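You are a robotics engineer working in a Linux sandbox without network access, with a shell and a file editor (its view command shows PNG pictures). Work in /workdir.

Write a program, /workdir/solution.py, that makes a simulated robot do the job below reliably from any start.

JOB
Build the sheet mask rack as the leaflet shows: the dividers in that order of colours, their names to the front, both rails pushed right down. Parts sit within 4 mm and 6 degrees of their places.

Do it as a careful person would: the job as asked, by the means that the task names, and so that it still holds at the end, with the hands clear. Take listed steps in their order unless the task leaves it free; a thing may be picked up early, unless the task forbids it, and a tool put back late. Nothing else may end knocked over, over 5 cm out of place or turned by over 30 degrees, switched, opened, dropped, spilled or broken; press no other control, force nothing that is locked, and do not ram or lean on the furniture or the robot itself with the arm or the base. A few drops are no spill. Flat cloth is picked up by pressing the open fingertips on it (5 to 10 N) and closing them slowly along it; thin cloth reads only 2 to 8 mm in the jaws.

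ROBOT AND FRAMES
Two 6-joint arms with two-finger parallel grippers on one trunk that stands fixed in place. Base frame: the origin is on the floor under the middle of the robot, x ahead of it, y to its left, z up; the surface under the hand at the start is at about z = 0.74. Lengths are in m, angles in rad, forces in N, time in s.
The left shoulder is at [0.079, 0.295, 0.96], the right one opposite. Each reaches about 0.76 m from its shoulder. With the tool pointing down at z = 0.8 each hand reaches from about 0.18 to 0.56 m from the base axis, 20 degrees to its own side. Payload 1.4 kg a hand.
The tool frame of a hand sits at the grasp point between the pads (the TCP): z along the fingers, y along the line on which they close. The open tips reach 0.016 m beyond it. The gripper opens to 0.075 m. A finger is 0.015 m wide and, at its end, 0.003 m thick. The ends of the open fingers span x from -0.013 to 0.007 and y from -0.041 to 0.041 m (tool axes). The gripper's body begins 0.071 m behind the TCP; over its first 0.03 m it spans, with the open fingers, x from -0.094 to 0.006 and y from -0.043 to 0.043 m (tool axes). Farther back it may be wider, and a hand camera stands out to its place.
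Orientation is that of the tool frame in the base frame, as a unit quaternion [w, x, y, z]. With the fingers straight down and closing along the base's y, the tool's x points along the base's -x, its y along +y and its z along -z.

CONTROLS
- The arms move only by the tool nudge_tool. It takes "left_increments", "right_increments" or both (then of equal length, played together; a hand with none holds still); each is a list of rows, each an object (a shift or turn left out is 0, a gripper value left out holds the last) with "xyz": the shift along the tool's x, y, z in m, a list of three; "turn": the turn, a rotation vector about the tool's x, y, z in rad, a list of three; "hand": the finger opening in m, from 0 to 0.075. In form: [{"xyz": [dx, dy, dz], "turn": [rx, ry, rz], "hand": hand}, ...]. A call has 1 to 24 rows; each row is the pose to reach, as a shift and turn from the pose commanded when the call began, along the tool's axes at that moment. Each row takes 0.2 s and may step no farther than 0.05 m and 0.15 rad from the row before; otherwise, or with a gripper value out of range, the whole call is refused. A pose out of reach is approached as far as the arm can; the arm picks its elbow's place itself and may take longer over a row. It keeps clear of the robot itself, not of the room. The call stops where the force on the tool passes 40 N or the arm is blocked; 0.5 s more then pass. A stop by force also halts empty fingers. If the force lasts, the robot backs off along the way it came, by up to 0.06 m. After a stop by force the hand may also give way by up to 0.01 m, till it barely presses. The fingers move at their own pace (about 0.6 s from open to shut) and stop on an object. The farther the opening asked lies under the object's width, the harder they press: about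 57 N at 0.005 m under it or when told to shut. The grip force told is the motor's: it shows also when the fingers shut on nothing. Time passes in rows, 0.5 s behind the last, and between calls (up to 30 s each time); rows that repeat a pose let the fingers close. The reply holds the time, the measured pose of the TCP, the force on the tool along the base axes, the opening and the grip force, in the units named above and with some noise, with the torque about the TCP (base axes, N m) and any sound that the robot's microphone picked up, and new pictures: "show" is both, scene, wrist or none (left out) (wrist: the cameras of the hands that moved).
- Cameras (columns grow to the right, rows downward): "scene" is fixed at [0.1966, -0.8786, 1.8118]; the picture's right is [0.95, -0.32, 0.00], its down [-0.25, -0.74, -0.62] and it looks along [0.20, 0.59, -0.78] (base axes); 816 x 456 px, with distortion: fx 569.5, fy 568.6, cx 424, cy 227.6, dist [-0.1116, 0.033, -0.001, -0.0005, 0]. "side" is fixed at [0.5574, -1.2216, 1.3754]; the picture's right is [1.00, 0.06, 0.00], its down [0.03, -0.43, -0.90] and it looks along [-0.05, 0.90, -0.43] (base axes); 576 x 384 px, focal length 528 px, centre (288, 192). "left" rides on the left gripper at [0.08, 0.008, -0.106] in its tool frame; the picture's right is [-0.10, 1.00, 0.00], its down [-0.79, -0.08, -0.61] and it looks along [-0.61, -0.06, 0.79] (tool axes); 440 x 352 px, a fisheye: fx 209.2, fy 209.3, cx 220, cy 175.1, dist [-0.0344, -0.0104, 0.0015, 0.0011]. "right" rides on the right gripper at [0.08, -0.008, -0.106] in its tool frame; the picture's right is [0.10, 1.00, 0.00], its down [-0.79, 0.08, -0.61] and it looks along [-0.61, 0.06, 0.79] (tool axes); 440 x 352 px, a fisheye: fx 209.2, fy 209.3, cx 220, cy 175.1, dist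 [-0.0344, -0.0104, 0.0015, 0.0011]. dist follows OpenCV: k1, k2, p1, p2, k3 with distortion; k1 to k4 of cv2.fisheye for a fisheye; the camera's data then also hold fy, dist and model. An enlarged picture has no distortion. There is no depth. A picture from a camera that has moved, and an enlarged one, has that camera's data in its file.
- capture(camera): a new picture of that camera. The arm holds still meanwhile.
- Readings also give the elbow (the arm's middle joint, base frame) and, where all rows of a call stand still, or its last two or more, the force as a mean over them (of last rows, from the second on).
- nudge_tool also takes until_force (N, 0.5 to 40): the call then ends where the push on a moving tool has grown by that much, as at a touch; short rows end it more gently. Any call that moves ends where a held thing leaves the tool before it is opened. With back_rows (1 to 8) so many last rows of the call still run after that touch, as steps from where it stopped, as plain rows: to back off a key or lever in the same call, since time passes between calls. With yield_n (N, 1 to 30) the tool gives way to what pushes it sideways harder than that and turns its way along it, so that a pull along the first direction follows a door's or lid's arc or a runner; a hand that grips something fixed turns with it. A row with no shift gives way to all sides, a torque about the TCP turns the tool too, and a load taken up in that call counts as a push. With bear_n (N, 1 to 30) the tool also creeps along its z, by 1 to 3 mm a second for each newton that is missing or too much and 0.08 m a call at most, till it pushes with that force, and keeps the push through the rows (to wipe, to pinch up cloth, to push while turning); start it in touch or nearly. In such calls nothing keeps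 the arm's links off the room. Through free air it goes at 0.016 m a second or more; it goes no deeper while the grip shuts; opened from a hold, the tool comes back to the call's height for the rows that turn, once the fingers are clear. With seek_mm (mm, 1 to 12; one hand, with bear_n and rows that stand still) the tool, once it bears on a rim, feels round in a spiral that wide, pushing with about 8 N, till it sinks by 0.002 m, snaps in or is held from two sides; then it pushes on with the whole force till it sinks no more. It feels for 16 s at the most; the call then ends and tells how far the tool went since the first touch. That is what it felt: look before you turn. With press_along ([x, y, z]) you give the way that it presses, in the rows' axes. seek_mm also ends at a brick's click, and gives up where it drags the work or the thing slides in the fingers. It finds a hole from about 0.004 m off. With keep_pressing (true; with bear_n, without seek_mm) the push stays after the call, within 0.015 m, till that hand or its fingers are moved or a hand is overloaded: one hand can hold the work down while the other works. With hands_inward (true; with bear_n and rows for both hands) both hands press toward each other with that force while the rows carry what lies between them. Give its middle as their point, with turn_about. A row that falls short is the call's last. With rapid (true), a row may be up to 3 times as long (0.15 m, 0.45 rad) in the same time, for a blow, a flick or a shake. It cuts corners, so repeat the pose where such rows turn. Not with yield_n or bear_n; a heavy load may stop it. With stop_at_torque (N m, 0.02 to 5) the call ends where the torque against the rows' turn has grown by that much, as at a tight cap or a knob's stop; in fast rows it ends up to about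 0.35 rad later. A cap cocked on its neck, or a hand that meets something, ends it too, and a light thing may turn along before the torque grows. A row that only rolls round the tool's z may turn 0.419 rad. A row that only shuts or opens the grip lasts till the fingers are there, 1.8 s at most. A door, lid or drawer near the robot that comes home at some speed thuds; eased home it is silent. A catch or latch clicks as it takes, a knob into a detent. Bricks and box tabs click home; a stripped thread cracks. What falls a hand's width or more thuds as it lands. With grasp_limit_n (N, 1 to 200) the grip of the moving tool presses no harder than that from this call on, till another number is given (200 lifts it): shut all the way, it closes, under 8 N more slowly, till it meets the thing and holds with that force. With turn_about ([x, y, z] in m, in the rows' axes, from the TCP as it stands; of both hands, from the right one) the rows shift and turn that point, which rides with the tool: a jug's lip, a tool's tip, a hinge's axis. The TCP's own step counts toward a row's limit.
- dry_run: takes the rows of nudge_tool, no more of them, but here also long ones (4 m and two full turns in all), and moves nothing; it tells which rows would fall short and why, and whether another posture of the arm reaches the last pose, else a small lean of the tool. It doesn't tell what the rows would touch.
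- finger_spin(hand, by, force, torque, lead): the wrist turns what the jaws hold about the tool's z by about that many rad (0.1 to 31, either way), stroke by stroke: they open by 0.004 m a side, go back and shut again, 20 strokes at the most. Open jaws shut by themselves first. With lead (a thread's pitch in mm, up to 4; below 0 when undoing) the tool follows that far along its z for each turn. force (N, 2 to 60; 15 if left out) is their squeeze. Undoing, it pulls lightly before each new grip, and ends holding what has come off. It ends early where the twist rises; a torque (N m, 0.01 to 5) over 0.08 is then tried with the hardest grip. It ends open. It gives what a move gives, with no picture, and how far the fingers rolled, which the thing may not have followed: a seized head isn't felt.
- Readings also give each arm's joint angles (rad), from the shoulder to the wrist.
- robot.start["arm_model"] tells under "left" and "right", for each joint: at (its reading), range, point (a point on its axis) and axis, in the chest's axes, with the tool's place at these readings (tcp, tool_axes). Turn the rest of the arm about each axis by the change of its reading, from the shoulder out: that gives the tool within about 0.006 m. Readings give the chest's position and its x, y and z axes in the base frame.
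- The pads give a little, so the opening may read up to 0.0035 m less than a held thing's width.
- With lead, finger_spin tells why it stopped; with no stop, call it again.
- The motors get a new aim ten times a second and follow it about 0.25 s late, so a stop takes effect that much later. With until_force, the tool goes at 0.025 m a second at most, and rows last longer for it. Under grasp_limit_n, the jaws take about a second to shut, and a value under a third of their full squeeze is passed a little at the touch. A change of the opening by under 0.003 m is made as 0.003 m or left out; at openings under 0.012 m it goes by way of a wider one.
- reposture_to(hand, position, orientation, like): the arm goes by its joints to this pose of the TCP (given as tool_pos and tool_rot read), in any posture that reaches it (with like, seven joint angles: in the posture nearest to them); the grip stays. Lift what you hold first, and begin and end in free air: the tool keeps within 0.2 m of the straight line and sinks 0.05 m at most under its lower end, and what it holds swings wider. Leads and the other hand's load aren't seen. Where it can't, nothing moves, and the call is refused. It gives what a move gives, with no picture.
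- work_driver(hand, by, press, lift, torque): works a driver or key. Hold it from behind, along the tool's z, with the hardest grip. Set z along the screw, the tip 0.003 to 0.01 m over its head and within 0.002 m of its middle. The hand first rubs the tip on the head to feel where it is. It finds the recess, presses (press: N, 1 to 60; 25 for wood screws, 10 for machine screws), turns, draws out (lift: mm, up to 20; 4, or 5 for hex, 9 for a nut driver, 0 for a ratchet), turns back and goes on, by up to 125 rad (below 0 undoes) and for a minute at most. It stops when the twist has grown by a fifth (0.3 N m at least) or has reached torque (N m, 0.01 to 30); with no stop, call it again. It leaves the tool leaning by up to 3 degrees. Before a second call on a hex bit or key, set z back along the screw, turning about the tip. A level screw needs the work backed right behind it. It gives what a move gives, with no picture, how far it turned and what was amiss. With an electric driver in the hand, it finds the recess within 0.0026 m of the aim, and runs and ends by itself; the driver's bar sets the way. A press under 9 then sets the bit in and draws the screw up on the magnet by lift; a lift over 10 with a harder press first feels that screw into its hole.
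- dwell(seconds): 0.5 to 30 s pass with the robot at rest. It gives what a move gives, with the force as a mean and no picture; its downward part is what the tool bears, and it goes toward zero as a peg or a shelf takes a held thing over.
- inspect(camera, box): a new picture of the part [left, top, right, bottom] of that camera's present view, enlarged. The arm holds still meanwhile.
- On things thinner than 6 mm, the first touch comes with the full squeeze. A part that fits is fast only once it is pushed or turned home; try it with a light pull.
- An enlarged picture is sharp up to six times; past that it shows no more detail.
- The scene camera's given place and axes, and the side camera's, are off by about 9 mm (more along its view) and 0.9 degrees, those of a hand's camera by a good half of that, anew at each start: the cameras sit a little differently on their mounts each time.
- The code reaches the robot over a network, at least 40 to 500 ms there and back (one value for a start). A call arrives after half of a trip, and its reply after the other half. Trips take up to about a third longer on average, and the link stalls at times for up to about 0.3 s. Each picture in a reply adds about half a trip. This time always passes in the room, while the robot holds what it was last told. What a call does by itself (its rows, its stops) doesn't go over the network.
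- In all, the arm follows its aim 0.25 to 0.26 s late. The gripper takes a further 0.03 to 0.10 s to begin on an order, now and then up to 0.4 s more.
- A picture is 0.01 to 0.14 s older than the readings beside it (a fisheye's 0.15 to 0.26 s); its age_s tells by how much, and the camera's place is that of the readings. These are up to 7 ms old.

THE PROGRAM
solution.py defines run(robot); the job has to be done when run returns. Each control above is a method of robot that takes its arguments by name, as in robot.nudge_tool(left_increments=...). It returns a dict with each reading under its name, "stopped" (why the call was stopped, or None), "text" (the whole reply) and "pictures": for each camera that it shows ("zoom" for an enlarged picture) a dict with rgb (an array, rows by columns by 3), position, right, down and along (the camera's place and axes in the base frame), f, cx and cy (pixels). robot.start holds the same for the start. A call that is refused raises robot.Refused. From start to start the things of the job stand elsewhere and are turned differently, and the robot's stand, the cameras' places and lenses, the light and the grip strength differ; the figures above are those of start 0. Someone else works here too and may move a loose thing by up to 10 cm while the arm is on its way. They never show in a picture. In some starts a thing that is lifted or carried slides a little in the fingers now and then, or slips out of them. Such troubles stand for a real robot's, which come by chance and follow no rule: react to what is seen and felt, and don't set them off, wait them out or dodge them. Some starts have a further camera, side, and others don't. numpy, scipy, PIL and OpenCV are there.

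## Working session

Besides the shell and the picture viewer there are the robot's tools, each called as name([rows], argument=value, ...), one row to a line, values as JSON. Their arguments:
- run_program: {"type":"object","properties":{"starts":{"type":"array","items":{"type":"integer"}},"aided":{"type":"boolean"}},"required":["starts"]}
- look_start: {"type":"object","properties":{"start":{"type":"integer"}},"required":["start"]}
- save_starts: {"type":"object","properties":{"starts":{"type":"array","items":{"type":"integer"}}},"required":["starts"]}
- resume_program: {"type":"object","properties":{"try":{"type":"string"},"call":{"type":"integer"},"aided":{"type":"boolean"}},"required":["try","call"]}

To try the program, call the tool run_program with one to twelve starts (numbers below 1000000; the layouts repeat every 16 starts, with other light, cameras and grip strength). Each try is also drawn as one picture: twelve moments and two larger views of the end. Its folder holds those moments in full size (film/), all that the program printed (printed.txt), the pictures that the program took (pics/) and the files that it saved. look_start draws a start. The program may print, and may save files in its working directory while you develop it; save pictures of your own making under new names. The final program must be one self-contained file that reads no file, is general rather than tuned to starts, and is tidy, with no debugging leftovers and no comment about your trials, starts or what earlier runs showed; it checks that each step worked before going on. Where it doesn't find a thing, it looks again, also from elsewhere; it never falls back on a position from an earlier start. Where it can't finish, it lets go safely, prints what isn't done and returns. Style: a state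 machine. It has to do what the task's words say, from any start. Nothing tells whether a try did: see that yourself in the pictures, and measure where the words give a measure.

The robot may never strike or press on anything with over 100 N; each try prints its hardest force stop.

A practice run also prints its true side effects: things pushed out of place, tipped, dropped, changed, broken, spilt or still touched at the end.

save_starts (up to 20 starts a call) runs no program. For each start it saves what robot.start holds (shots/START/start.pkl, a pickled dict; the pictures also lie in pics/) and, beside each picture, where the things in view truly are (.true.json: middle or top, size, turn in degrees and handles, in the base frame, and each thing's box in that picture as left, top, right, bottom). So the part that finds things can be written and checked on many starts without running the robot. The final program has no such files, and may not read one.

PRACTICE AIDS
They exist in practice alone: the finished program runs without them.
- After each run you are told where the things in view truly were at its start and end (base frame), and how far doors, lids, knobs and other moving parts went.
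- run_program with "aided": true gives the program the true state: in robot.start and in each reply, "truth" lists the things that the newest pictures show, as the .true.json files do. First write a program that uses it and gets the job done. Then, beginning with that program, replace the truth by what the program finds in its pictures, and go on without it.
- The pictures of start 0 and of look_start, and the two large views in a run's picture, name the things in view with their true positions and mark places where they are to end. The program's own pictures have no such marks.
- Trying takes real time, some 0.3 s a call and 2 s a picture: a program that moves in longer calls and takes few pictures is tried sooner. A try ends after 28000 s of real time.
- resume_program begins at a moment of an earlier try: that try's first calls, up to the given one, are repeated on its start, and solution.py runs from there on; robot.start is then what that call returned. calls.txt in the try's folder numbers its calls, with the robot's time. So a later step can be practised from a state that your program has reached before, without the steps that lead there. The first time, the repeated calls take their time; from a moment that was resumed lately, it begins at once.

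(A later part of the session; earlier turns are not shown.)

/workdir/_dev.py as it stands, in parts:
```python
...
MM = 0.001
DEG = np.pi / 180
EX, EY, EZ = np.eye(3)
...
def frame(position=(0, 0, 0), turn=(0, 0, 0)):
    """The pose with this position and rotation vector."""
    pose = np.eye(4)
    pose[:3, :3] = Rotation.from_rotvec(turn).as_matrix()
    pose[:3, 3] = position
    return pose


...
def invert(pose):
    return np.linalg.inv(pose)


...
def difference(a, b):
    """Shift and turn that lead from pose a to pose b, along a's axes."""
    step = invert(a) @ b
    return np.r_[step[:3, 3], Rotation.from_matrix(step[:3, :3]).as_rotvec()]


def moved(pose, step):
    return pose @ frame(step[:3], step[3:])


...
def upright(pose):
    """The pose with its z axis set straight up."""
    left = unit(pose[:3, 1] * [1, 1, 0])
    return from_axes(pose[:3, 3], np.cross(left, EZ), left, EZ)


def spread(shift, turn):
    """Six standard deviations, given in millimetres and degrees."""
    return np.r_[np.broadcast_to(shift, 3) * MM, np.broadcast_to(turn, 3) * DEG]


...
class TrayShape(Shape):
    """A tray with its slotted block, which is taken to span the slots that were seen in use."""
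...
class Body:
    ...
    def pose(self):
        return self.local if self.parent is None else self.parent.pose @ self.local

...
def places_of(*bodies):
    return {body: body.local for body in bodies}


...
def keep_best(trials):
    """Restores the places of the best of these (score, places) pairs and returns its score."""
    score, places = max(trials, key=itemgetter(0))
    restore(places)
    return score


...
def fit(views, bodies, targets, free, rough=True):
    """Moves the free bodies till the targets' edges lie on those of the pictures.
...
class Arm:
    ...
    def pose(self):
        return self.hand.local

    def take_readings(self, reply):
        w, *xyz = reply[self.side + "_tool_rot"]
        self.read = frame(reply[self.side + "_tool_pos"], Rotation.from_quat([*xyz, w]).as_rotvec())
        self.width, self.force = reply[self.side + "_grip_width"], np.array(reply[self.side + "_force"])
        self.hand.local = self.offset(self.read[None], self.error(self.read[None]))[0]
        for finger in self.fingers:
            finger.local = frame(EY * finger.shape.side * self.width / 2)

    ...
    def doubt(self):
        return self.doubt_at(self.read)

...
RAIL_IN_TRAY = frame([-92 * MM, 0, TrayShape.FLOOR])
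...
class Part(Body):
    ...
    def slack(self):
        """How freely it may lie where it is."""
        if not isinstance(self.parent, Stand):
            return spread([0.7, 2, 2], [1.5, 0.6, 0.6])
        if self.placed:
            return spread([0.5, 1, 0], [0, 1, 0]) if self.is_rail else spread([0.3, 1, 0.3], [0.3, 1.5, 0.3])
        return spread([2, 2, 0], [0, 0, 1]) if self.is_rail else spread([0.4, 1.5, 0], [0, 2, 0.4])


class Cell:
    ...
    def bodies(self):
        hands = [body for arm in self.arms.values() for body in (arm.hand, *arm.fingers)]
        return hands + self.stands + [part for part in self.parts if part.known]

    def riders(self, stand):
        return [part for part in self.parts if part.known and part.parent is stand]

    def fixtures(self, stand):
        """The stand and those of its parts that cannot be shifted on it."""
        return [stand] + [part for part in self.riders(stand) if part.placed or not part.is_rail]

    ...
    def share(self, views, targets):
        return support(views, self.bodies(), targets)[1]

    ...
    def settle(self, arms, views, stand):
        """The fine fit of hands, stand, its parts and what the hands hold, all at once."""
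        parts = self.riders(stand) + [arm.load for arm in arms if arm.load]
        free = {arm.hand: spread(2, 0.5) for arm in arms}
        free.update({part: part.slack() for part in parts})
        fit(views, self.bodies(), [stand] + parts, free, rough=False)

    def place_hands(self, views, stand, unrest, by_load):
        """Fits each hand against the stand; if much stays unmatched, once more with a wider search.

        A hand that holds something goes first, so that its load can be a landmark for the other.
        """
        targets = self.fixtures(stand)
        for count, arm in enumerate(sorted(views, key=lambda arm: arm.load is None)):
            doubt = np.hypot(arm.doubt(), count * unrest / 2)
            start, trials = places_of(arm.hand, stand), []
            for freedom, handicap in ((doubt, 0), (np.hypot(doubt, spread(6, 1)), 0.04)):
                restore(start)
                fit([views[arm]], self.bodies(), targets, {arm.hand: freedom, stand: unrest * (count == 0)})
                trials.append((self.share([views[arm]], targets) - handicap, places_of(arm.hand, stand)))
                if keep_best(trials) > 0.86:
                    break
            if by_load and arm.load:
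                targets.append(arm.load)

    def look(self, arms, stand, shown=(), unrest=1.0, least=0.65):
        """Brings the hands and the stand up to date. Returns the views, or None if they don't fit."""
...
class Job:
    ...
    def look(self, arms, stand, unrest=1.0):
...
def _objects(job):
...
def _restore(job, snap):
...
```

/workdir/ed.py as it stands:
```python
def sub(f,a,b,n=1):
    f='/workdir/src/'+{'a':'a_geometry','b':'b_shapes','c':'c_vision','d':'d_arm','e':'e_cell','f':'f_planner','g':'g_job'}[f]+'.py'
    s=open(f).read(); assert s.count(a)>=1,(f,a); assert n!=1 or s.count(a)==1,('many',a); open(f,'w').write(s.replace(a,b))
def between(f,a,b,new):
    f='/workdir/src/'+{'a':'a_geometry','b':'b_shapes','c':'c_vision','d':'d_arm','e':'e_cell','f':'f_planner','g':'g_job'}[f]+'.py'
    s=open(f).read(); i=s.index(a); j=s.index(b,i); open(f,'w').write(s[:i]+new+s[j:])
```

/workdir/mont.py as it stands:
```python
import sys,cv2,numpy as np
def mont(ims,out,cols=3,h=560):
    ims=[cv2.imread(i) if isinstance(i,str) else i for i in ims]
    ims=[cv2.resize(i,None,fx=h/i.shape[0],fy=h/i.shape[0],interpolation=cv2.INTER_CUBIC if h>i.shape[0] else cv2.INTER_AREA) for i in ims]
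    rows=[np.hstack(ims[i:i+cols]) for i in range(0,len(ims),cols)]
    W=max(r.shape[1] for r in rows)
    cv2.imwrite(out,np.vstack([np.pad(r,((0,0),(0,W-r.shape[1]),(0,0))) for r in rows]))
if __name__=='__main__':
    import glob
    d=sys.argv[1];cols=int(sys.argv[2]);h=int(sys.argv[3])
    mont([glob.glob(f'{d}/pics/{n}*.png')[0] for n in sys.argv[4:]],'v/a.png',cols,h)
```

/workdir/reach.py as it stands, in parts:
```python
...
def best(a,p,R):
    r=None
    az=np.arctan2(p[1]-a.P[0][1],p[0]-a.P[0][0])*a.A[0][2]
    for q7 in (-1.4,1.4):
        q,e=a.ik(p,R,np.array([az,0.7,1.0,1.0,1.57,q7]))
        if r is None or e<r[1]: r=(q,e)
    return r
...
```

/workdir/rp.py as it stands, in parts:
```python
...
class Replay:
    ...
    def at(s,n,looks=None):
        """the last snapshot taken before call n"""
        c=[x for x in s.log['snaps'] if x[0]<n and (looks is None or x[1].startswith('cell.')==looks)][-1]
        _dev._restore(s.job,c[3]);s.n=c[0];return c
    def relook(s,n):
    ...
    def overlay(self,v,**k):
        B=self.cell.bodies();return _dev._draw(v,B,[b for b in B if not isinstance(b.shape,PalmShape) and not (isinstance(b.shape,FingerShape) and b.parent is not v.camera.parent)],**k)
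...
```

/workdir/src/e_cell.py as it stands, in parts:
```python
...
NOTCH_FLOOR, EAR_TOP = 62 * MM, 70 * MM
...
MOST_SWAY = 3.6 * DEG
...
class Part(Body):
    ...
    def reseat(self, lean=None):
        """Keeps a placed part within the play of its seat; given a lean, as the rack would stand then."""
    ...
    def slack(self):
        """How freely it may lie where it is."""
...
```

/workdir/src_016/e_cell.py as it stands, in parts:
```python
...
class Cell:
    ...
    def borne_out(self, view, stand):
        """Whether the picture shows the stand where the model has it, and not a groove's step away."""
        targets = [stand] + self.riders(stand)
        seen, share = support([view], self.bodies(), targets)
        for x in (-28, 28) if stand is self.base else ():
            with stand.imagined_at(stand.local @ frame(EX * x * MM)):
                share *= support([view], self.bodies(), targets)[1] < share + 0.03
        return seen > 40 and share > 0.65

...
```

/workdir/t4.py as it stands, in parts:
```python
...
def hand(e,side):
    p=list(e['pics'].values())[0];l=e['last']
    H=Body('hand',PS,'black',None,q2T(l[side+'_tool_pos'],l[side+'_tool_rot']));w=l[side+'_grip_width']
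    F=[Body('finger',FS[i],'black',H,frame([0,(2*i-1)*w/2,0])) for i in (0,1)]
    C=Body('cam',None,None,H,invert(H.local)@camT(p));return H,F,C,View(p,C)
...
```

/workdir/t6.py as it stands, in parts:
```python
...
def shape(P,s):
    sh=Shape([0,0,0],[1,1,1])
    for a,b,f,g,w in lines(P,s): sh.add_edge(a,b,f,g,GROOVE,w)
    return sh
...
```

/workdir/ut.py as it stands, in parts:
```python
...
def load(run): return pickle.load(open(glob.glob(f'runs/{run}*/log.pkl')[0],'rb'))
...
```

View /workdir/v/a.png

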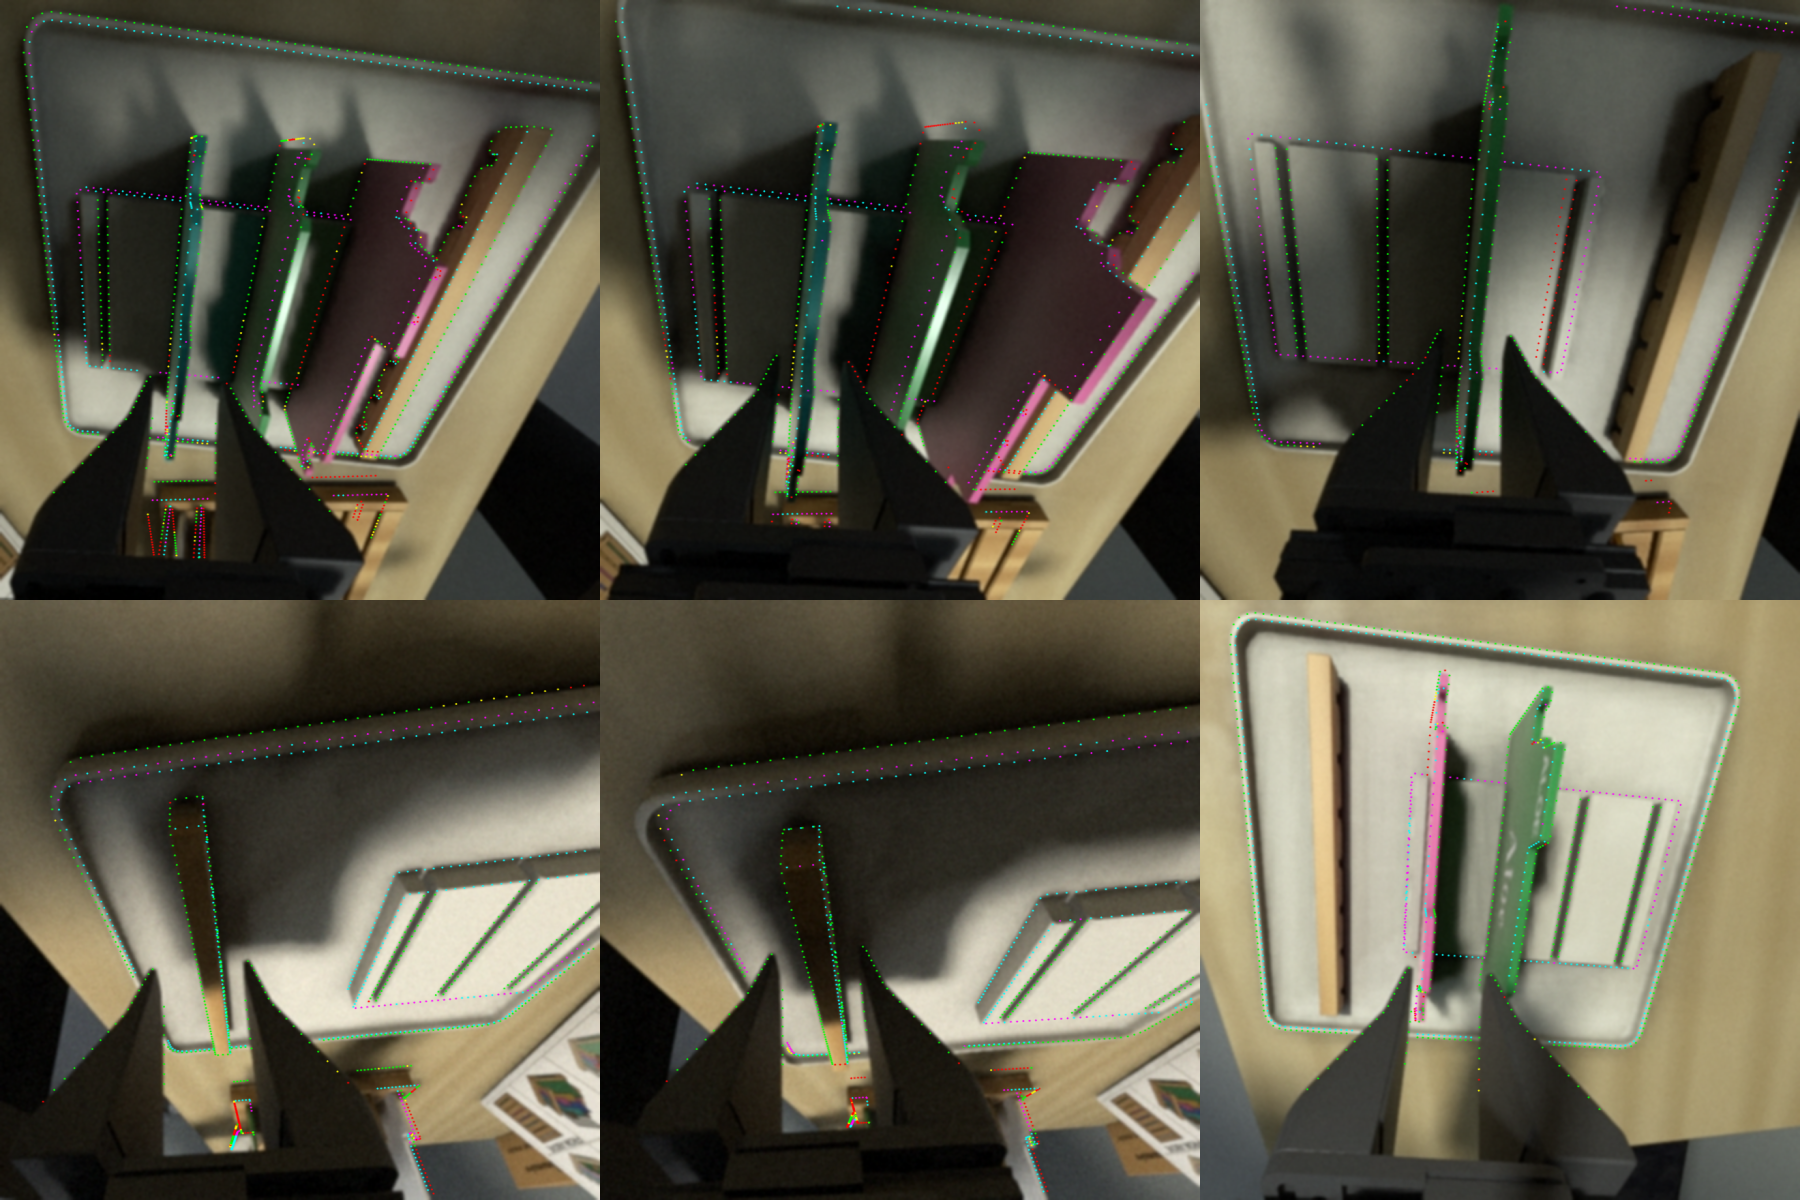

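```bash
cd /workdir && cat > t30.py <<'E'
"""best-known solutions of tray looks by many starts -> best_RUN.pkl"""
import sys,rp
from rp import *
rng=np.random.default_rng(1)
for run in sys.argv[1:]:
    R=Replay(run);S=R.log['snaps'];best={}
    for i,a in enumerate(S):
        if a[1]!='cell.look' or 'tray' not in a[2][0][1][1]: continue
        O=rp._dev._objects(R.job);tray=O[a[2][0][1][1]];arm=O[a[2][0][0][0][1]];c=R.cell
        R.at(a[0]+1,True);prior=invert(tray.pose)@arm.pose;doubt=arm.doubt();riders=c.riders(tray)
        name,res,views=R.relook(a[0]+1);got=invert(tray.pose)@arm.pose;s0=c.share(views,c.fixtures(tray))
        for p in riders: p.known=True
        trials=[]
        for k in range(8):
            for p in riders: p.local=RAIL_IN_TRAY if p.is_rail else frame([min(TrayShape.SLOTS,key=lambda x:abs(x-p.local[0,3])),0,.004])
            arm.hand.local=tray.pose@(got if k%2 else prior)
            if k>1: arm.hand.local=moved(arm.pose,rng.normal(0,1,6)*spread(4,1.2))
            fit(views,c.bodies(),[tray]+riders,{arm.hand:spread(5,2)})
            fit(views,c.bodies(),[tray]+riders,{arm.hand:spread(2,.7)})
            c.settle([arm],views,tray)
            trials.append((c.share(views,[tray]+riders),places_of(arm.hand,*riders)))
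        s=keep_best(trials);b=invert(tray.pose)@arm.pose;best[a[0]+1]=b
        e=difference(b,got)/spread(1,1);q=difference(b,prior)/spread(1,1)
        if np.linalg.norm(e[:3])>2 or np.abs(q/(doubt/spread(1,1))).max()>3:
            print(run,a[0]+1,tray.name[0],len(riders),'%.2f>%.2f'%(s0,c.share(views,c.fixtures(tray))),'err',e.round(1),'prior',q.round(0),'doubt',(doubt/spread(1,1))[[0,3]].round(1),flush=True)
    pickle.dump(best,open(f'/tmp/best_{run}.pkl','wb'));print(run,len(best))
E
export OMP_NUM_THREADS=1; (python3 t30.py 020_start19 020_start24 020_start25 > /tmp/o1 2>&1 &  sleep 3; python3 t30.py 020_start7 020_start10 020_start20 > /tmp/o2 2>&1; wait); cat /tmp/o1 /tmp/o2
```

```text
020_start19 26 r 5 0.88>0.78 err [ 2.4  7.2 -5.8  2.4 -0.  -0. ] prior [-7. -3. -9.  0.  0.  0.] doubt [3.3 0.8]
020_start19 28 r 5 0.86>0.83 err [ 0.7  8.5  3.5  3.1 -0.2 -0.1] prior [-2.  8. -4.  2. -0. -0.] doubt [1.5 0.4]
020_start19 30 r 5 0.83>0.84 err [ 0.3  5.6  1.5  2.8 -0.2 -0.1] prior [ 1.  8.  2.  3. -0.  0.] doubt [1.5 0.4]
020_start19 61 l 4 0.90>0.86 err [-0.8  4.7 -0.6  1.1  0.2  1.1] prior [-4.  5.  3. -1. -0.  0.] doubt [4.2 0.9]
020_start19 63 l 4 0.91>0.79 err [-0.6  3.7 -2.1  0.9  0.4  0.4] prior [-0.  4. -0.  0.  0.  0.] doubt [1.5 0.4]
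020_start19 65 l 4 0.91>0.87 err [-0.3  2.1 -1.8  1.   0.1  0.7] prior [-1.  3. -1.  1.  0.  1.] doubt [1.5 0.4]
020_start19 115 r 4 0.81>0.92 err [-0.6 -7.8 -4.2 -2.9 -0.   0.4] prior [ -3. -11.  -0.  -2.   0.  -0.] doubt [2.9 0.7]
020_start19 117 r 4 0.79>0.87 err [-0.9 -7.2 -3.6 -3.   0.1  0.4] prior [ -0. -13.  -1.  -4.   0.   0.] doubt [1.5 0.4]
020_start19 119 r 4 0.71>0.83 err [-0.4 -2.4 -3.2 -1.8 -0.2  0.3] prior [ 0. -8. -1. -3.  0.  1.] doubt [1.5 0.4]
020_start19 257 r 1 0.88>0.87 err [ 0.1  0.3 -0.1  0.1 -0.   0. ] prior [ -5.   1. -10.  -1.   1.   0.] doubt [1.5 0.4]
020_start19 259 r 1 0.75>0.84 err [-0.2 -0.4 -7.5 -1.8  0.  -0.2] prior [ -4.   1. -10.  -1.   0.   0.] doubt [1.5 0.4]
020_start19 307 l 1 0.89>0.87 err [ 0.2 -3.2 -6.6  1.3 -0.3 -0.4] prior [-2.  5. -6.  1.  1. -0.] doubt [1.5 0.4]
020_start19 28
020_start24 38 r 5 0.86>0.84 err [ 2.2 -0.4 -0.9 -0.4 -0.4 -0. ] prior [ 1. -0. -2.  1.  0.  0.] doubt [1.5 0.4]
020_start24 40 r 5 0.80>0.72 err [ 1.   8.3 -1.2  2.  -0.3 -0.2] prior [-4.  4.  1.  1.  0.  0.] doubt [3.2 0.7]
020_start24 42 r 5 0.91>0.84 err [-0.2  3.5 -2.2  1.3 -0.1 -0.2] prior [-2.  5. -1.  1.  0. -0.] doubt [1.5 0.4]
020_start24 44 r 5 0.90>0.78 err [-0.5  6.8 -3.6  3.2 -0.1 -0.5] prior [-1.  6. -3.  3.  0. -1.] doubt [1.5 0.4]
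020_start24 101 l 4 0.95>0.87 err [ 0.6  6.2 -2.3  1.2  0.3  1. ] prior [-3.  6. -3.  0.  0.  0.] doubt [3.8 0.8]
020_start24 103 l 4 0.94>0.88 err [-1.9  3.7 -0.6  1.2  0.7  0.4] prior [-1.  4.  1.  1.  1.  1.] doubt [1.5 0.4]
020_start24 145 r 4 0.91>0.89 err [ 1.7 -5.1 -0.5 -1.5 -0.5 -0. ] prior [-3. -3. -3. -2. -1.  0.] doubt [2.9 0.7]
020_start24 147 r 4 0.91>0.89 err [-0.3 -3.2  0.2 -1.2  0.1 -0. ] prior [ 2. -3.  1. -1.  0. -0.] doubt [1.5 0.4]
020_start24 149 r 4 0.93>0.82 err [-0.3 -3.1 -0.8 -1.3  0.2  0. ] prior [-1. -2.  1. -1.  0.  0.] doubt [1.5 0.4]
020_start24 219 r 3 0.95>0.91 err [ 1.8 -1.8  3.6 -0.9 -0.4  0.1] prior [-3. -2.  0. -2. -1.  0.] doubt [2.9 0.7]
020_start24 221 r 3 0.94>0.91 err [ 1.5 -1.   2.8 -0.7 -0.4  0.1] prior [ 1. -1.  3. -1. -0.  0.] doubt [1.5 0.4]
020_start24 223 r 3 0.87>0.88 err [-0.4 -0.2  2.3 -0.7  0.1 -0.2] prior [-1. -1.  3. -1.  0. -0.] doubt [1.5 0.4]
020_start24 337 l 1 0.92>0.93 err [-0.1 -0.2  0.2 -0.1  0.2  0. ] prior [ 1. -8. -2. -1. -0.  0.] doubt [1.5 0.4]
020_start24 339 l 1 0.91>0.91 err [ 0.1 -0.  -0.   0.  -0.1  0. ] prior [ 2. -7. -1. -1. -0. -0.] doubt [1.5 0.4]
020_start24 384 r 1 0.84>0.86 err [-0.7  2.4 -6.5 -0.7  0.7  0.8] prior [-1. -5. -6. -1.  1. -0.] doubt [1.5 0.4]
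020_start24 386 r 1 0.90>0.90 err [ 0. -0. -0. -0. -0. -0.] prior [-0. -5. -6. -1.  1. -0.] doubt [1.5 0.4]
020_start24 31
020_start25 36 r 5 0.92>0.95 err [-1.1 -3.5 -6.3 -3.4  0.1  0. ] prior [-1. -1. -0.  0.  1. -0.] doubt [1.5 0.4]
020_start25 38 r 5 0.88>0.75 err [-0.2  3.6 -1.9  0.9  0.1  0.1] prior [-5.  8. -2.  2. -0. -0.] doubt [3.2 0.8]
020_start25 40 r 5 0.94>0.86 err [ 0.4  8.1 -3.4  1.9 -0.1  0. ] prior [ 2.  8. -1.  1. -0.  0.] doubt [1.5 0.4]
020_start25 42 r 5 0.92>0.82 err [-0.2  3.5 -2.3  1.5  0.1  0. ] prior [-0.  2. -1.  1.  0.  0.] doubt [1.5 0.4]
020_start25 110 l 4 0.92>0.88 err [-1.9  7.1 -1.   1.6  0.5  1.3] prior [-4.  1. -4.  1.  1.  1.] doubt [3.5 0.8]
020_start25 112 l 4 0.93>0.86 err [-2.9  6.3 -1.3  1.8  1.1  0.7] prior [-2.  4.  1.  1.  1.  1.] doubt [1.5 0.4]
020_start25 154 r 4 0.88>0.82 err [ 0.4  4.9  1.1  1.7 -0.1 -0.2] prior [-1. -2.  1.  0. -0. -0.] doubt [2.9 0.7]
020_start25 156 r 4 0.90>0.81 err [-0.3  3.8  0.7  1.4  0.1 -0.2] prior [-1.  2.  2.  1.  0. -0.] doubt [1.5 0.4]
020_start25 193 l 3 0.95>0.93 err [-2.   2.9  1.3  1.1  0.3  0.7] prior [-1.  5.  2.  1.  1.  0.] doubt [3.  0.7]
020_start25 195 l 3 0.95>0.94 err [-1.8  1.3  1.2  0.7  0.3  0.7] prior [-3.  0.  1.  1.  0.  1.] doubt [1.5 0.4]
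020_start25 239 r 3 0.92>0.80 err [ 3.5 -2.8  3.5 -1.1 -0.9  0.1] prior [ 1. -4.  1. -1. -1.  0.] doubt [3.  0.7]
020_start25 241 r 3 0.93>0.88 err [-0.2 -1.8  8.5 -1.9 -0.1 -0.5] prior [ 1. -1.  9. -2.  0. -1.] doubt [1.5 0.4]
020_start25 243 r 3 0.88>0.84 err [-1.5  0.1  7.  -1.7  0.4 -0.6] prior [-2. -0.  7. -2.  0. -0.] doubt [1.5 0.4]
020_start25 275 l 2 0.85>0.85 err [-0.1 -0.2 -0.2 -0.1  0.1  0. ] prior [ 1. -1. -9.  0.  0.  0.] doubt [1.8 0.4]
020_start25 347 l 1 0.87>0.90 err [ 2.9  0.1 -1.   0.1 -0.3 -0. ] prior [-2. -1. -1.  0. -1. -0.] doubt [2.9 0.7]
020_start25 349 l 1 0.84>0.91 err [ 1.2 -2.5 -7.6  0.9  0.7 -0.4] prior [-2. -6. -4. -0.  1.  0.] doubt [1.5 0.4]
020_start25 351 l 1 0.80>0.86 err [ 1.  -3.6 -6.9  1.   0.6 -0.4] prior [ 1. -3. -7.  0.  1.  0.] doubt [1.5 0.4]
020_start25 31
020_start7 36 r 5 0.96>0.98 err [ 0.4  2.9 -1.8  0.3  0.1 -0.2] prior [ 2.  1. -3.  1. -0. -0.] doubt [3.4 0.8]
020_start7 43 l 4 0.97>0.97 err [ 3.5  0.8  1.5  0.1 -1.   0.4] prior [ 4. -8.  5. -1. -1.  0.] doubt [3.2 0.8]
020_start7 49 r 5 0.89>0.84 err [-2.  -3.   1.2 -0.9  0.4 -0.2] prior [ 4. -4.  1. -2.  1. -0.] doubt [3.4 0.8]
020_start7 143 l 4 0.97>0.96 err [ 4.   1.8  1.6  0.3 -1.1  0.4] prior [ 5. -2.  3. -0. -1.  0.] doubt [3.  0.7]
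020_start7 149 l 4 0.94>0.84 err [-0.2  3.8 -1.4  0.8  0.1  0.2] prior [ 2.  3.  2. -0. -1. -0.] doubt [3.2 0.8]
020_start7 151 l 4 0.93>0.90 err [-1.1  2.4 -0.3  0.6  0.4 -0.1] prior [-2.  4. -0.  1.  0. -0.] doubt [1.5 0.4]
020_start7 203 r 4 0.88>0.81 err [-0.1 -3.  -1.3 -0.7  0.   0.2] prior [-1. -0. -1.  0. -0. -0.] doubt [2.9 0.7]
020_start7 205 r 4 0.86>0.81 err [ 0.4 -2.6 -1.4 -0.7 -0.1  0.2] prior [-2. -4.  0. -1. -0.  0.] doubt [1.5 0.4]
020_start7 207 r 4 0.91>0.80 err [-0.5 -1.9  2.2 -1.5  0.1  0.1] prior [-3.  0.  4. -1.  0.  0.] doubt [1.5 0.4]
020_start7 341 l 2 0.85>0.82 err [-1.   0.4  0.6  0.2  0.8 -0.1] prior [ 1.  5. -3.  2.  1. -1.] doubt [1.5 0.4]
020_start7 343 l 2 0.84>0.74 err [-0.1 -0.1 -0.1 -0.   0.1  0. ] prior [ 1.  1. -4.  1.  1. -1.] doubt [1.5 0.4]
020_start7 440 l 1 0.90>0.91 err [ 0.1  0.3  0.3  0.2  0.4 -0.1] prior [-2. -2. -3. -0.  1. -0.] doubt [1.5 0.4]
020_start7 464 l 1 0.88>0.94 err [-1.8 -2.2 -5.8  0.7  0.9 -0.9] prior [-3.  3. -4.  0.  2.  0.] doubt [1.5 0.4]
020_start7 466 l 1 0.90>0.91 err [-2.5 -0.1  1.1 -0.1  0.1  0. ] prior [-0.  3. -4.  0.  1.  0.] doubt [1.5 0.4]
020_start7 39
020_start10 32 r 5 0.92>0.82 err [-1.9  2.   1.4  0.4  0.6 -0.1] prior [ 2. -4.  3. -1.  1.  0.] doubt [3.5 0.8]
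020_start10 73 l 4 0.97>0.91 err [ 1.1  5.9 -1.3  1.3 -0.1  0.3] prior [12.  5.  6. -1. -2. -1.] doubt [3.8 0.8]
020_start10 124 r 4 0.90>0.89 err [-0.2  2.1 -1.1  0.5  0.1  0. ] prior [-6. -5. -0. -1.  1. -0.] doubt [2.9 0.7]
020_start10 162 l 3 0.96>0.95 err [-2.1  2.9  1.1  1.1  0.6  0.5] prior [ 1.  2.  1.  1. -0. -0.] doubt [3.1 0.8]
020_start10 326 l 1 0.90>0.91 err [-4.4  0.   2.  -0.1  0.4 -0.1] prior [-1.  2. -3.  0.  1.  0.] doubt [1.5 0.4]
020_start10 27
020_start20 29 r 5 0.93>0.94 err [-3.6  0.3 -0.2  0.3 -0.  -0.1] prior [-2. -2.  1. -1.  0. -0.] doubt [1.5 0.4]
020_start20 36 r 5 0.98>0.91 err [ 1.  -0.7  1.  -0.6 -0.3  0.4] prior [ 1.  1.  2. -1. -0.  1.] doubt [1.5 0.4]
020_start20 40 r 5 0.91>0.75 err [-0.6  4.8 -1.8  1.5  0.1  0.1] prior [-3. -3. -2. -0.  0. -1.] doubt [3.3 0.8]
020_start20 42 r 5 0.94>0.88 err [-0.   3.6 -2.6  1.3 -0.  -0. ] prior [2. 5. 0. 1. 0. 0.] doubt [1.5 0.4]
020_start20 44 r 5 0.92>0.83 err [ 0.1  4.9 -3.4  1.8 -0.1 -0.1] prior [-0.  4. -3.  2.  0. -0.] doubt [1.5 0.4]
020_start20 105 l 4 0.96>0.91 err [-1.8  2.5 -0.9  0.5  0.8  0.7] prior [ 3.  2.  3. -1. -1. -0.] doubt [3.6 0.8]
020_start20 159 r 4 0.90>0.84 err [-0.1  3.6  0.5  1.2  0.1 -0.2] prior [-4. -3.  1. -0.  1. -0.] doubt [2.9 0.7]
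020_start20 161 r 4 0.90>0.80 err [-0.   3.   0.2  1.1  0.  -0.2] prior [-1.  2.  1.  1.  0. -0.] doubt [1.5 0.4]
020_start20 244 r 3 0.93>0.85 err [ 2.2 -1.6  1.1 -0.5 -0.6  0.1] prior [ 1. -4. -0. -0. -1.  0.] doubt [2.9 0.7]
020_start20 411 r 1 0.92>0.92 err [-0.  0. -0.  0.  0.  0.] prior [ 2.  1. -5.  0.  0.  0.] doubt [1.5 0.4]
020_start20 31
```

```bash
cd /workdir && cat > t31.py <<'E'
"""replays each pick's looks in sequence; compares the grip it then expects with the one measured later"""
import sys,rp
from rp import *
allerr=[];verbose='-v' in sys.argv
for run in [a for a in sys.argv[1:] if a!='-v']:
    R=Replay(run);S=R.log['snaps'];c=R.cell;O=rp._dev._objects(R.job);kept={};line=''
    dec=lambda v:[dec(x) for x in v] if isinstance(v,list) else O[v[1]] if isinstance(v,tuple) and v[0]=='@ref' else v
    states=[i for i,s in enumerate(S) if not s[1].startswith('cell.')]
    for k,i in enumerate(states[:-3]):
        if S[i][1]!='pick' or S[states[k+1]][1]!='carry': continue
        j=states[k+1];later=[m for m in states if m>j and S[m][1] in('insert','carry','recover')][0]
        rp._dev._restore(R.job,S[later][3]);part=R.job.part;arm=O[S[i][3]['job']['arm'][1]]
        if S[later][1]=='recover': continue
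        if S[later][1]=='carry':
            m=[m for m in range(j,later) if S[m][1]=='cell.look_at_load']
            if not m: continue
            rp._dev._restore(R.job,S[m[-1]][3])
        true=invert(part.local)
        rp._dev._restore(R.job,S[j][3]);old=invert(part.local)
        rp._dev._restore(R.job,S[i][3]);tray=part.parent
        if tray is c.base: continue
        for p in c.parts:
            if p.parent is tray and p in kept: p.local,p.known=kept[p],True
        looks={S[m][0]:S[m] for m in range(i,j) if S[m][1]=='cell.look'};n=S[i][0];sh=[];ok=True
        while n<S[j][0]:
            if n in looks:
                R.n=n;a,kw=looks[n][2];v=c.look(*[dec(x) for x in a],**kw);n=R.n
                sh.append(c.share(v,[tray]+c.riders(tray)) if v else 0)
            else:
                n+=1;name,kw,r=R.log['calls'][n];side=[s for s in c.arms if s+'_increments' in kw][0]
                rows=kw[side+'_increments']
                if rows[0].get('hand')==0 and len(sh)>=3: break
                c.arms[side].take_readings(r)
        kept.update({p:p.local for p in c.riders(tray)})
        new=invert(part.rest_pose)@arm.pose
        e=[(g[:3,3]-true[:3,3])/MM for g in(old,new)];allerr.append((part.is_rail,*e[0],*e[1],np.mean(sh)))
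        if verbose or part.is_rail or np.abs(e[1][1:]).max()>4: print(run[4:],S[i][0],part.name[:9],'old',e[0][1:].round(1),'new',e[1].round(1),np.round(sh,2),'' if all(p.known for p in c.parts if p.parent is tray) else 'LOST',flush=True)
A=np.array(allerr)
for r in(0,1): print('rails' if r else 'plates',(A[:,0]==r).sum(),'rms old',np.sqrt((A[A[:,0]==r,1:4]**2).mean(0)).round(1),'new',np.sqrt((A[A[:,0]==r,4:7]**2).mean(0)).round(1),'share',A[A[:,0]==r,7].mean().round(3))
E
cat > both.sh <<'E'
#!/bin/bash
export OMP_NUM_THREADS=1; (python3 $1 020_start19 020_start24 020_start25 $2 > /tmp/o1 2>&1 &  sleep 3; python3 $1 020_start7 020_start10 020_start20 $2 > /tmp/o2 2>&1; wait); cat /tmp/o1 /tmp/o2
E
chmod +x both.sh; ./both.sh t31.py
```

```text
start19 179 pomegrana old [-0.8 -1.8] new [2.  1.9 7.6] [0.85 0.87 0.85] 
start19 250 aloe divi old [1.8 6.3] new [-1.  -5.4 -1.5] [0.92 0.88 0.85] 
start19 299 left rail old [3.  5.7] new [11.1 -0.7 -1.3] [0.92 0.91 0.9 ] 
start24 331 left rail old [-0.2 -1.1] new [ 1.2 -0.  -0.4] [0.94 0.94 0.93] 
start24 379 right rai old [-2.   5.6] new [-1.4  1.2 -1.4] [0.91 0.89 0.91] 
start25 150 cucumber  old [  0.5 -16.7] new [ -0.2   0.7 -16.1] [0.87 0.89 0.9 ] 
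start25 343 left rail old [1.1 0.8] new [-0.7 -0.9 -1.4] [0.9  0.92 0.9 ] 
start25 385 right rai old [1.6 1.7] new [ 1.2 -0.3 -1.6] [0.97 0.96 0.97] 
plates 21 rms old [0.4 0.8 4.3] new [1.1 1.5 4.3] share 0.892
rails 5 rms old [0.3 1.8 3.7] new [5.  0.8 1.3] share 0.924
start7 459 left rail old [1. 1.] new [ 0.7 -0.4 -1.7] [0.96 0.94 0.91] 
start7 510 right rai old [-0.2  1.4] new [-0.  -0.5 -0.7] [0.93 0.92 0.93] 
start10 318 left rail old [0.2 0.7] new [ 0.3 -0.4 -1.7] [0.95 0.94 0.92] 
start10 367 right rai old [0.5 1. ] new [-0.1 -0.9 -0.5] [0.95 0.94 0.94] 
start20 363 left rail old [-1.2 -3.9] new [-0.2  0.3 -0.8] [0.9  0.91 0.92] 
start20 406 right rai old [1.4 3.1] new [ 1.  -1.1 -0.7] [0.94 0.94 0.93] 
plates 21 rms old [0.3 0.9 1.3] new [1.1 1.1 1.5] share 0.923
rails 6 rms old [0.2 0.9 2.2] new [0.5 0.7 1.1] share 0.931
```

```bash
cd /workdir && cp -r src /tmp/src_a && python3 - <<'E'
from ed import *
sub('e','''        targets = self.fixtures(stand)
        for count, arm in enumerate(sorted''','''        targets = [stand] + self.riders(stand)
        for count, arm in enumerate(sorted''')
sub('e','''spread([2, 2, 0], [0, 0, 1]) if self.is_rail''','''spread([1, 1, 0], [0, 0, 0.5]) if self.is_rail''')
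E
./both.sh t31.py
```

```text
start19 179 pomegrana old [-0.8 -1.8] new [2.1 1.9 7.6] [0.85 0.87 0.85] 
start19 250 aloe divi old [1.8 6.3] new [-1.  -5.5 -1.6] [0.91 0.86 0.83] LOST
start19 299 left rail old [3.  5.7] new [11.3  0.3  0.1] [0.92 0.91 0.91] 
start24 331 left rail old [-0.2 -1.1] new [ 1.2 -0.  -0.3] [0.94 0.95 0.93] 
start24 379 right rai old [-2.   5.6] new [-1.4  1.2 -1.4] [0.91 0.88 0.91] 
start25 150 cucumber  old [  0.5 -16.7] new [ -0.2   0.7 -16.1] [0.87 0.89 0.9 ] 
start25 343 left rail old [1.1 0.8] new [-0.7 -1.  -1.4] [0.92 0.92 0.9 ] 
start25 385 right rai old [1.6 1.7] new [ 1.1 -0.2 -1.6] [0.97 0.96 0.97] 
plates 21 rms old [0.4 0.8 4.3] new [1.1 1.6 4.3] share 0.891
rails 5 rms old [0.3 1.8 3.7] new [5.2 0.7 1.2] share 0.926
start7 459 left rail old [1. 1.] new [ 0.7 -0.3 -1.5] [0.95 0.96 0.91] 
start7 510 right rai old [-0.2  1.4] new [-0.  -0.5 -0.7] [0.93 0.92 0.93] 
start10 318 left rail old [0.2 0.7] new [ 0.3 -0.4 -1.7] [0.95 0.94 0.92] 
start10 367 right rai old [0.5 1. ] new [-0.1 -0.9 -0.5] [0.94 0.94 0.94] 
start20 363 left rail old [-1.2 -3.9] new [-0.2  0.3 -0.8] [0.92 0.91 0.91] 
start20 406 right rai old [1.4 3.1] new [ 1.  -1.1 -0.7] [0.94 0.94 0.93] 
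plates 21 rms old [0.3 0.9 1.3] new [1.1 1.1 1.5] share 0.923
rails 6 rms old [0.2 0.9 2.2] new [0.5 0.7 1.1] share 0.933
```

```bash
cd /workdir && python3 - <<'E'
s=open('t31.py').read()
s=s.replace("allerr=[];","allerr=[];ims=[];DRAW=eval(os.environ.get('DRAW','()'));")
s=s.replace("                sh.append(","                if v and S[i][0] in DRAW: ims.append(R.overlay(v[0]));print(n,[(p.name[:4],(difference(upright(p.local),p.local)[4]/DEG).round(1),(p.local[:3,3]/MM).round(1)) for p in c.riders(tray)])\n                sh.append(")
s+="if ims: mont(ims,'/workdir/v/a.png',3,620)\n"
open('t31.py','w').write(s)
E
DRAW="(179,250)" python3 t31.py 020_start19; grep -n "PICK pomeg" -A12 runs/020_start19/trace.txt | cut -c1-170 | head -16
```

```text
181 [('pome', np.float64(1.6), array([-33.8,   1.9,   4.1])), ('aloe', np.float64(1.7), array([12.4,  5. ,  4.1])), ('righ', np.float64(0.0), array([-97.1,   1.5,   4. ]))]
183 [('pome', np.float64(1.4), array([-33.4,   2.4,   4.1])), ('aloe', np.float64(1.6), array([12.6,  5.6,  4.1])), ('righ', np.float64(0.0), array([-97.3,   2. ,   4. ]))]
185 [('pome', np.float64(1.4), array([-33.5,   3.2,   4.1])), ('aloe', np.float64(1.9), array([12.4,  6.7,  4.1])), ('righ', np.float64(0.0), array([-97.5,   3.6,   4. ]))]
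start19 179 pomegrana old [-0.8 -1.8] new [2.1 1.9 7.6] [0.85 0.87 0.85] 
255 [('aloe', np.float64(1.9), array([12.6,  5.3,  4.1])), ('righ', np.float64(0.0), array([-98. ,   5.6,   4. ]))]
257 [('aloe', np.float64(1.3), array([12.6,  6.7,  4.1])), ('righ', np.float64(0.0), array([-98.9,   6.6,   4. ]))]
259 [('aloe', np.float64(1.4), array([12.9,  8.3,  4.1])), ('righ', np.float64(0.0), array([-99.3,   7.7,   4. ]))]
start19 250 aloe divi old [1.8 6.3] new [ 1.3 -3.   5.3] [0.77 0.83 0.74] 
start19 299 left rail old [3.  5.7] new [11.3  0.3  0.1] [0.92 0.91 0.91] 
plates 7 rms old [0.3 1.  2.7] new [1.6 1.5 3.8] share 0.847
rails 1 rms old [0.2 3.  5.7] new [11.3  0.3  0.1] share 0.911
88:179 t370 cpu72 PICK pomegranate divider right y-30 z66 h+1 l-15
89-      181 look ok Rtray 3.8/0.3 Rhand 5.0/1.2 [r 373 0.94]
90-      183 look ok Rtray 0.9/0.1 Rhand 1.0/0.2 [r 363 0.95]
91-      185 look ok Rtray 0.8/0.1 Rhand 0.4/0.2 [r 332 0.94]
92-189 t391 cpu74 CARRY pomegranate divider right y-30 z65 h+1 l-15
93-189 t391 cpu74 APPROACH pomegranate divider right y-30 z65 h+1 l-15
94-194 t414 cpu76 ALIGN pomegranate divider right y-30 z65 h+1 l-15
95-      196 look ok base 3.5/0.3 Rhand 3.8/0.5 Lhand 1.0/0.5 load 2.1/1.2 [l 434 0.91] (113 0.96) [r 650 0.92] (87 0.95) off [-24.87  -8.35  48.96  -0.35   1.    -0.79]
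96-      199 look ok base 1.1/0.0 Rhand 0.8/0.3 Lhand 1.0/0.2 load 1.1/0.6 [l 469 0.92] (110 0.98) [r 581 0.94] (84 0.94) off [-0.11  2.72 22.98  2.95 -0.59 -0.03]
97-199 t419 cpu80 INSERT pomegranate divider right y-29 z67 h+1 l-15
98-      202 look ok base 0.9/0.2 Rhand 1.2/0.1 Lhand 1.6/0.4 load 0.4/0.2 [l 454 0.93] (75 0.90) [r 522 0.93] (56 0.90) off [ 0.27 -0.57  0.79  0.69  0.11  0.04]
99-202 t425 cpu82 RELEASE pomegranate divider right y-29 z67 h+1 l-15
100-205 t433 cpu82 VERIFY pomegranate divider right 
```

```bash
cd /workdir && cp /tmp/src_a/e_cell.py src/e_cell.py && python3 - <<'E'
from ed import *
between('e','    def reseat(self, lean=None):','    def slack(self):','''    def reseat(self, lean=None):
        """Keeps a part within the play of its seat or slot; given a lean, as the rack would stand then."""
        if self.is_rail:
            home, play = self.seat, spread([1, 4, 0], 0) if self.placed else np.inf
        else:
            slots = self.parent.shape.SLOTS
            home = frame([slots[np.abs(slots - self.local[0, 3]).argmin()], 0, self.parent.shape.FLOOR])
            play = spread([0, 1 if self.placed else 15, 0], EY * MOST_SWAY / DEG)
        step = np.clip(difference(home, self.local), -play, play)
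        if lean is not None and self.placed:
            step[1 if self.is_rail else 4] = -lean * NOTCH_FLOOR if self.is_rail else lean
        self.local = moved(home, step)

''')
E
./both.sh t31.py
```

```text
start19 299 left rail old [3.  5.7] new [11.  -0.7 -1.3] [0.92 0.91 0.9 ] 
start24 331 left rail old [-0.2 -1.1] new [ 1.2 -0.  -0.4] [0.93 0.94 0.93] 
start24 379 right rai old [-2.   5.6] new [-1.4  1.2 -1.4] [0.91 0.89 0.91] 
start25 150 cucumber  old [  0.5 -16.7] new [  0.1   0.8 -16.4] [0.87 0.89 0.9 ] 
start25 343 left rail old [1.1 0.8] new [-0.7 -0.9 -1.4] [0.9  0.92 0.9 ] 
start25 385 right rai old [1.6 1.7] new [ 1.2 -0.2 -1.6] [0.97 0.96 0.97] 
plates 21 rms old [0.4 0.8 4.3] new [2.4 1.  4. ] share 0.903
rails 5 rms old [0.3 1.8 3.7] new [5.  0.8 1.3] share 0.924
start7 459 left rail old [1. 1.] new [ 0.7 -0.4 -1.7] [0.96 0.94 0.92] 
start7 510 right rai old [-0.2  1.4] new [-0.  -0.5 -0.7] [0.93 0.92 0.93] 
start10 318 left rail old [0.2 0.7] new [ 0.3 -0.4 -1.7] [0.95 0.94 0.91] 
start10 367 right rai old [0.5 1. ] new [-0.1 -0.9 -0.5] [0.95 0.94 0.94] 
start20 363 left rail old [-1.2 -3.9] new [-0.2  0.3 -0.8] [0.9  0.9  0.91] 
start20 406 right rai old [1.4 3.1] new [ 1.  -1.1 -0.7] [0.94 0.94 0.93] 
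plates 21 rms old [0.3 0.9 1.3] new [1.1 1.1 1.5] share 0.922
rails 6 rms old [0.2 0.9 2.2] new [0.5 0.7 1.1] share 0.93
```

```bash
cd /workdir && sed -n 1,52p runs/020_start7/trace.txt | cut -c1-175; python3 - <<'E'
import pickle
L=pickle.load(open('/workdir/runs/020_start7/log.pkl','rb'))
last=None
for n,(name,kw,r) in sorted(L['calls'].items()):
    for t in r.get('truth') or []:
        if t['name']=='grooved base':
            c=[round(x,3) for x in t['centre'][:2]]+[round(t['yaw'])]
            if c!=last and n<140: print(n,r['t'],c)
            last=c
E
```

```text
  0 t0 cpu1 SURVEY   
      2 calibrate ok
      4 locate ok base 78.7/1.7 Rhand 2.9/0.7 [r 507 0.99]
      7 locate ok Rtray 79.7/17.0 Rhand 2.0/1.2 [r 160 0.95]
      8 take_stock - Rhand 3.3/0.8 [r 413 0.97]
      10 find_rail ok at [ 0.04  1.75 -0.    0.    0.   -0.02] [r 108 0.94]
      13 calibrate ok
      15 locate ok Lhand 12.6/4.7 [l 477 0.97]
      18 locate ok Ltray 59.6/6.6 Lhand 3.7/1.0 [l 199 0.93]
      19 take_stock - Lhand 5.3/1.1 [l 339 0.97]
      21 find_rail ok at [-0.06  0.18 -0.    0.    0.   -0.03] [l 112 0.96]
 22 t40 cpu18 NEXT_PART   
 22 t40 cpu18 PLAN back plate  
 22 t40 cpu20 DRAW_NEARER back plate right {'base': 29}
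      26 look FAIL [r 540 0.08] off [   2.4  -254.6    -3.     -0.47    3.49   15.25]
      27 look FAIL [r 540 0.09] off [   2.4  -254.6    -3.     -0.47    3.49   15.25]
draw_nearer: the base is not where it was
 27 t49 cpu21 RECOVER back plate right 
 29 t56 cpu21 SURVEY back plate right 
      32 look FAIL [r 634 0.04] off [   2.4  -254.6    -3.     -0.47    3.49   15.25]
      34 locate ok base 63.9/0.2 Rhand 1.2/0.1 [r 430 0.96]
      36 look ok Rtray 1.4/0.0 Rhand 1.1/0.4 [r 459 0.96]
      37 take_stock - Rhand 0.2/0.0 [r 432 0.96]
      41 look ok base 1.5/0.1 Lhand 1.9/0.2 [l 603 0.93] off [  64.04 -252.59   -3.     -0.47    3.61   15.38]
      43 look ok Ltray 3.5/0.0 Lhand 5.5/0.8 [l 374 0.97]
      44 take_stock - Lhand 0.8/0.2 [l 385 0.96]
 45 t90 cpu29 NEXT_PART back plate right 
 45 t90 cpu29 PLAN back plate right 
 45 t90 cpu30 PICK back plate right y+15 z96 h-1 l-30
      49 look ok Rtray 2.7/0.5 Rhand 4.3/1.0 [r 562 0.94]
      51 look ok Rtray 1.5/0.1 Rhand 0.4/0.2 [r 537 0.95]
      53 look ok Rtray 1.2/0.0 Rhand 1.2/0.3 [r 530 0.94]
 57 t114 cpu33 CARRY back plate right y+15 z97 h-1 l-30
 57 t114 cpu33 APPROACH back plate right y+15 z97 h-1 l-30
   call 61   (['left hand out of reach, approached as far as the arm can'], "row 9 (row 9: the arm would meet the robot's body; short by 0.01 m and 0.035 rad)") 
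 61 t131 cpu36 ALIGN back plate right y+15 z97 h-1 l-30
      63 look ok base 1.9/0.4 Rhand 3.9/2.2 Lhand 11.3/1.6 load 4.2/1.2 [l 252 0.89] (142 0.91) [r 390 0.99] (69 0.97) off [-189.95   -2.24   48.95   -0.37   -1.03    0.18]
      67 look ok base 0.4/0.1 Rhand 0.2/0.1 Lhand 0.9/0.1 load 0.8/0.1 [l 213 0.92] (151 0.92) [r 436 0.96] (69 0.97) off [-167.81   -1.75   21.46   -3.     -0.01    0.05]
 67 t136 cpu39 INSERT back plate right y+14 z95 h-1 l-30
   call 68 STOP stopped in row 12 (right hand): the force on the tool changed by as much as was   
      70 look ok base 0.6/0.2 Rhand 0.2/0.1 Lhand 0.3/0.1 load 1.0/0.3 [l 176 0.87] (135 0.89) [r 452 0.95] (70 0.96) off [-169.03   -3.12   14.07   -1.9    -0.29   -0.09]
 71 t143 cpu40 ALIGN back plate right y+14 z95 h-1 l-30
      73 look ok base 1.2/0.2 Rhand 0.5/0.1 Lhand 0.9/0.2 load 0.5/0.2 [l 218 0.92] (151 0.92) [r 432 0.98] (69 0.96) off [-165.53    0.43   19.32   -1.62   -0.21   -0.04]
      77 look ok base 0.2/0.1 Rhand 0.5/0.2 Lhand 0.8/0.1 load 0.5/0.1 [l 218 0.92] (151 0.92) [r 432 0.95] (70 0.97) off [-168.23   -2.89   22.54   -3.51    0.05    0.05]
 77 t148 cpu42 INSERT back plate right y+14 z95 h-1 l-30
      80 look ok base 1.5/0.2 Rhand 0.5/0.1 Lhand 2.4/0.2 load 0.9/0.2 [l 159 0.85] (104 0.90) [r 486 0.96] (53 0.94) off [-169.37    0.08    0.54    0.14   -0.35    0.22]
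 80 t153 cpu43 RELEASE back plate right y+14 z95 h-1 l-30
 82 t158 cpu43 VERIFY back plate right 
      85 look ok base 3.3/0.3 Rhand 5.1/0.7 Lhand 5.2/0.4 [l 379 0.87] [r 642 0.85] off [-168.92    0.21    0.53    0.13    1.96    0.23]
 85 t159 cpu45 NEXT_PART back plate right 
 85 t159 cpu45 PLAN back plate right 
 85 t159 cpu45 PICK back plate right y+0 z96 h+1 l-15
1 5.0 [0.493, -0.158, -91]
24 48.2 [0.487, -0.159, -91]
25 49.0 [0.429, -0.161, -90]
68 140.6 [0.429, -0.162, -90]
```

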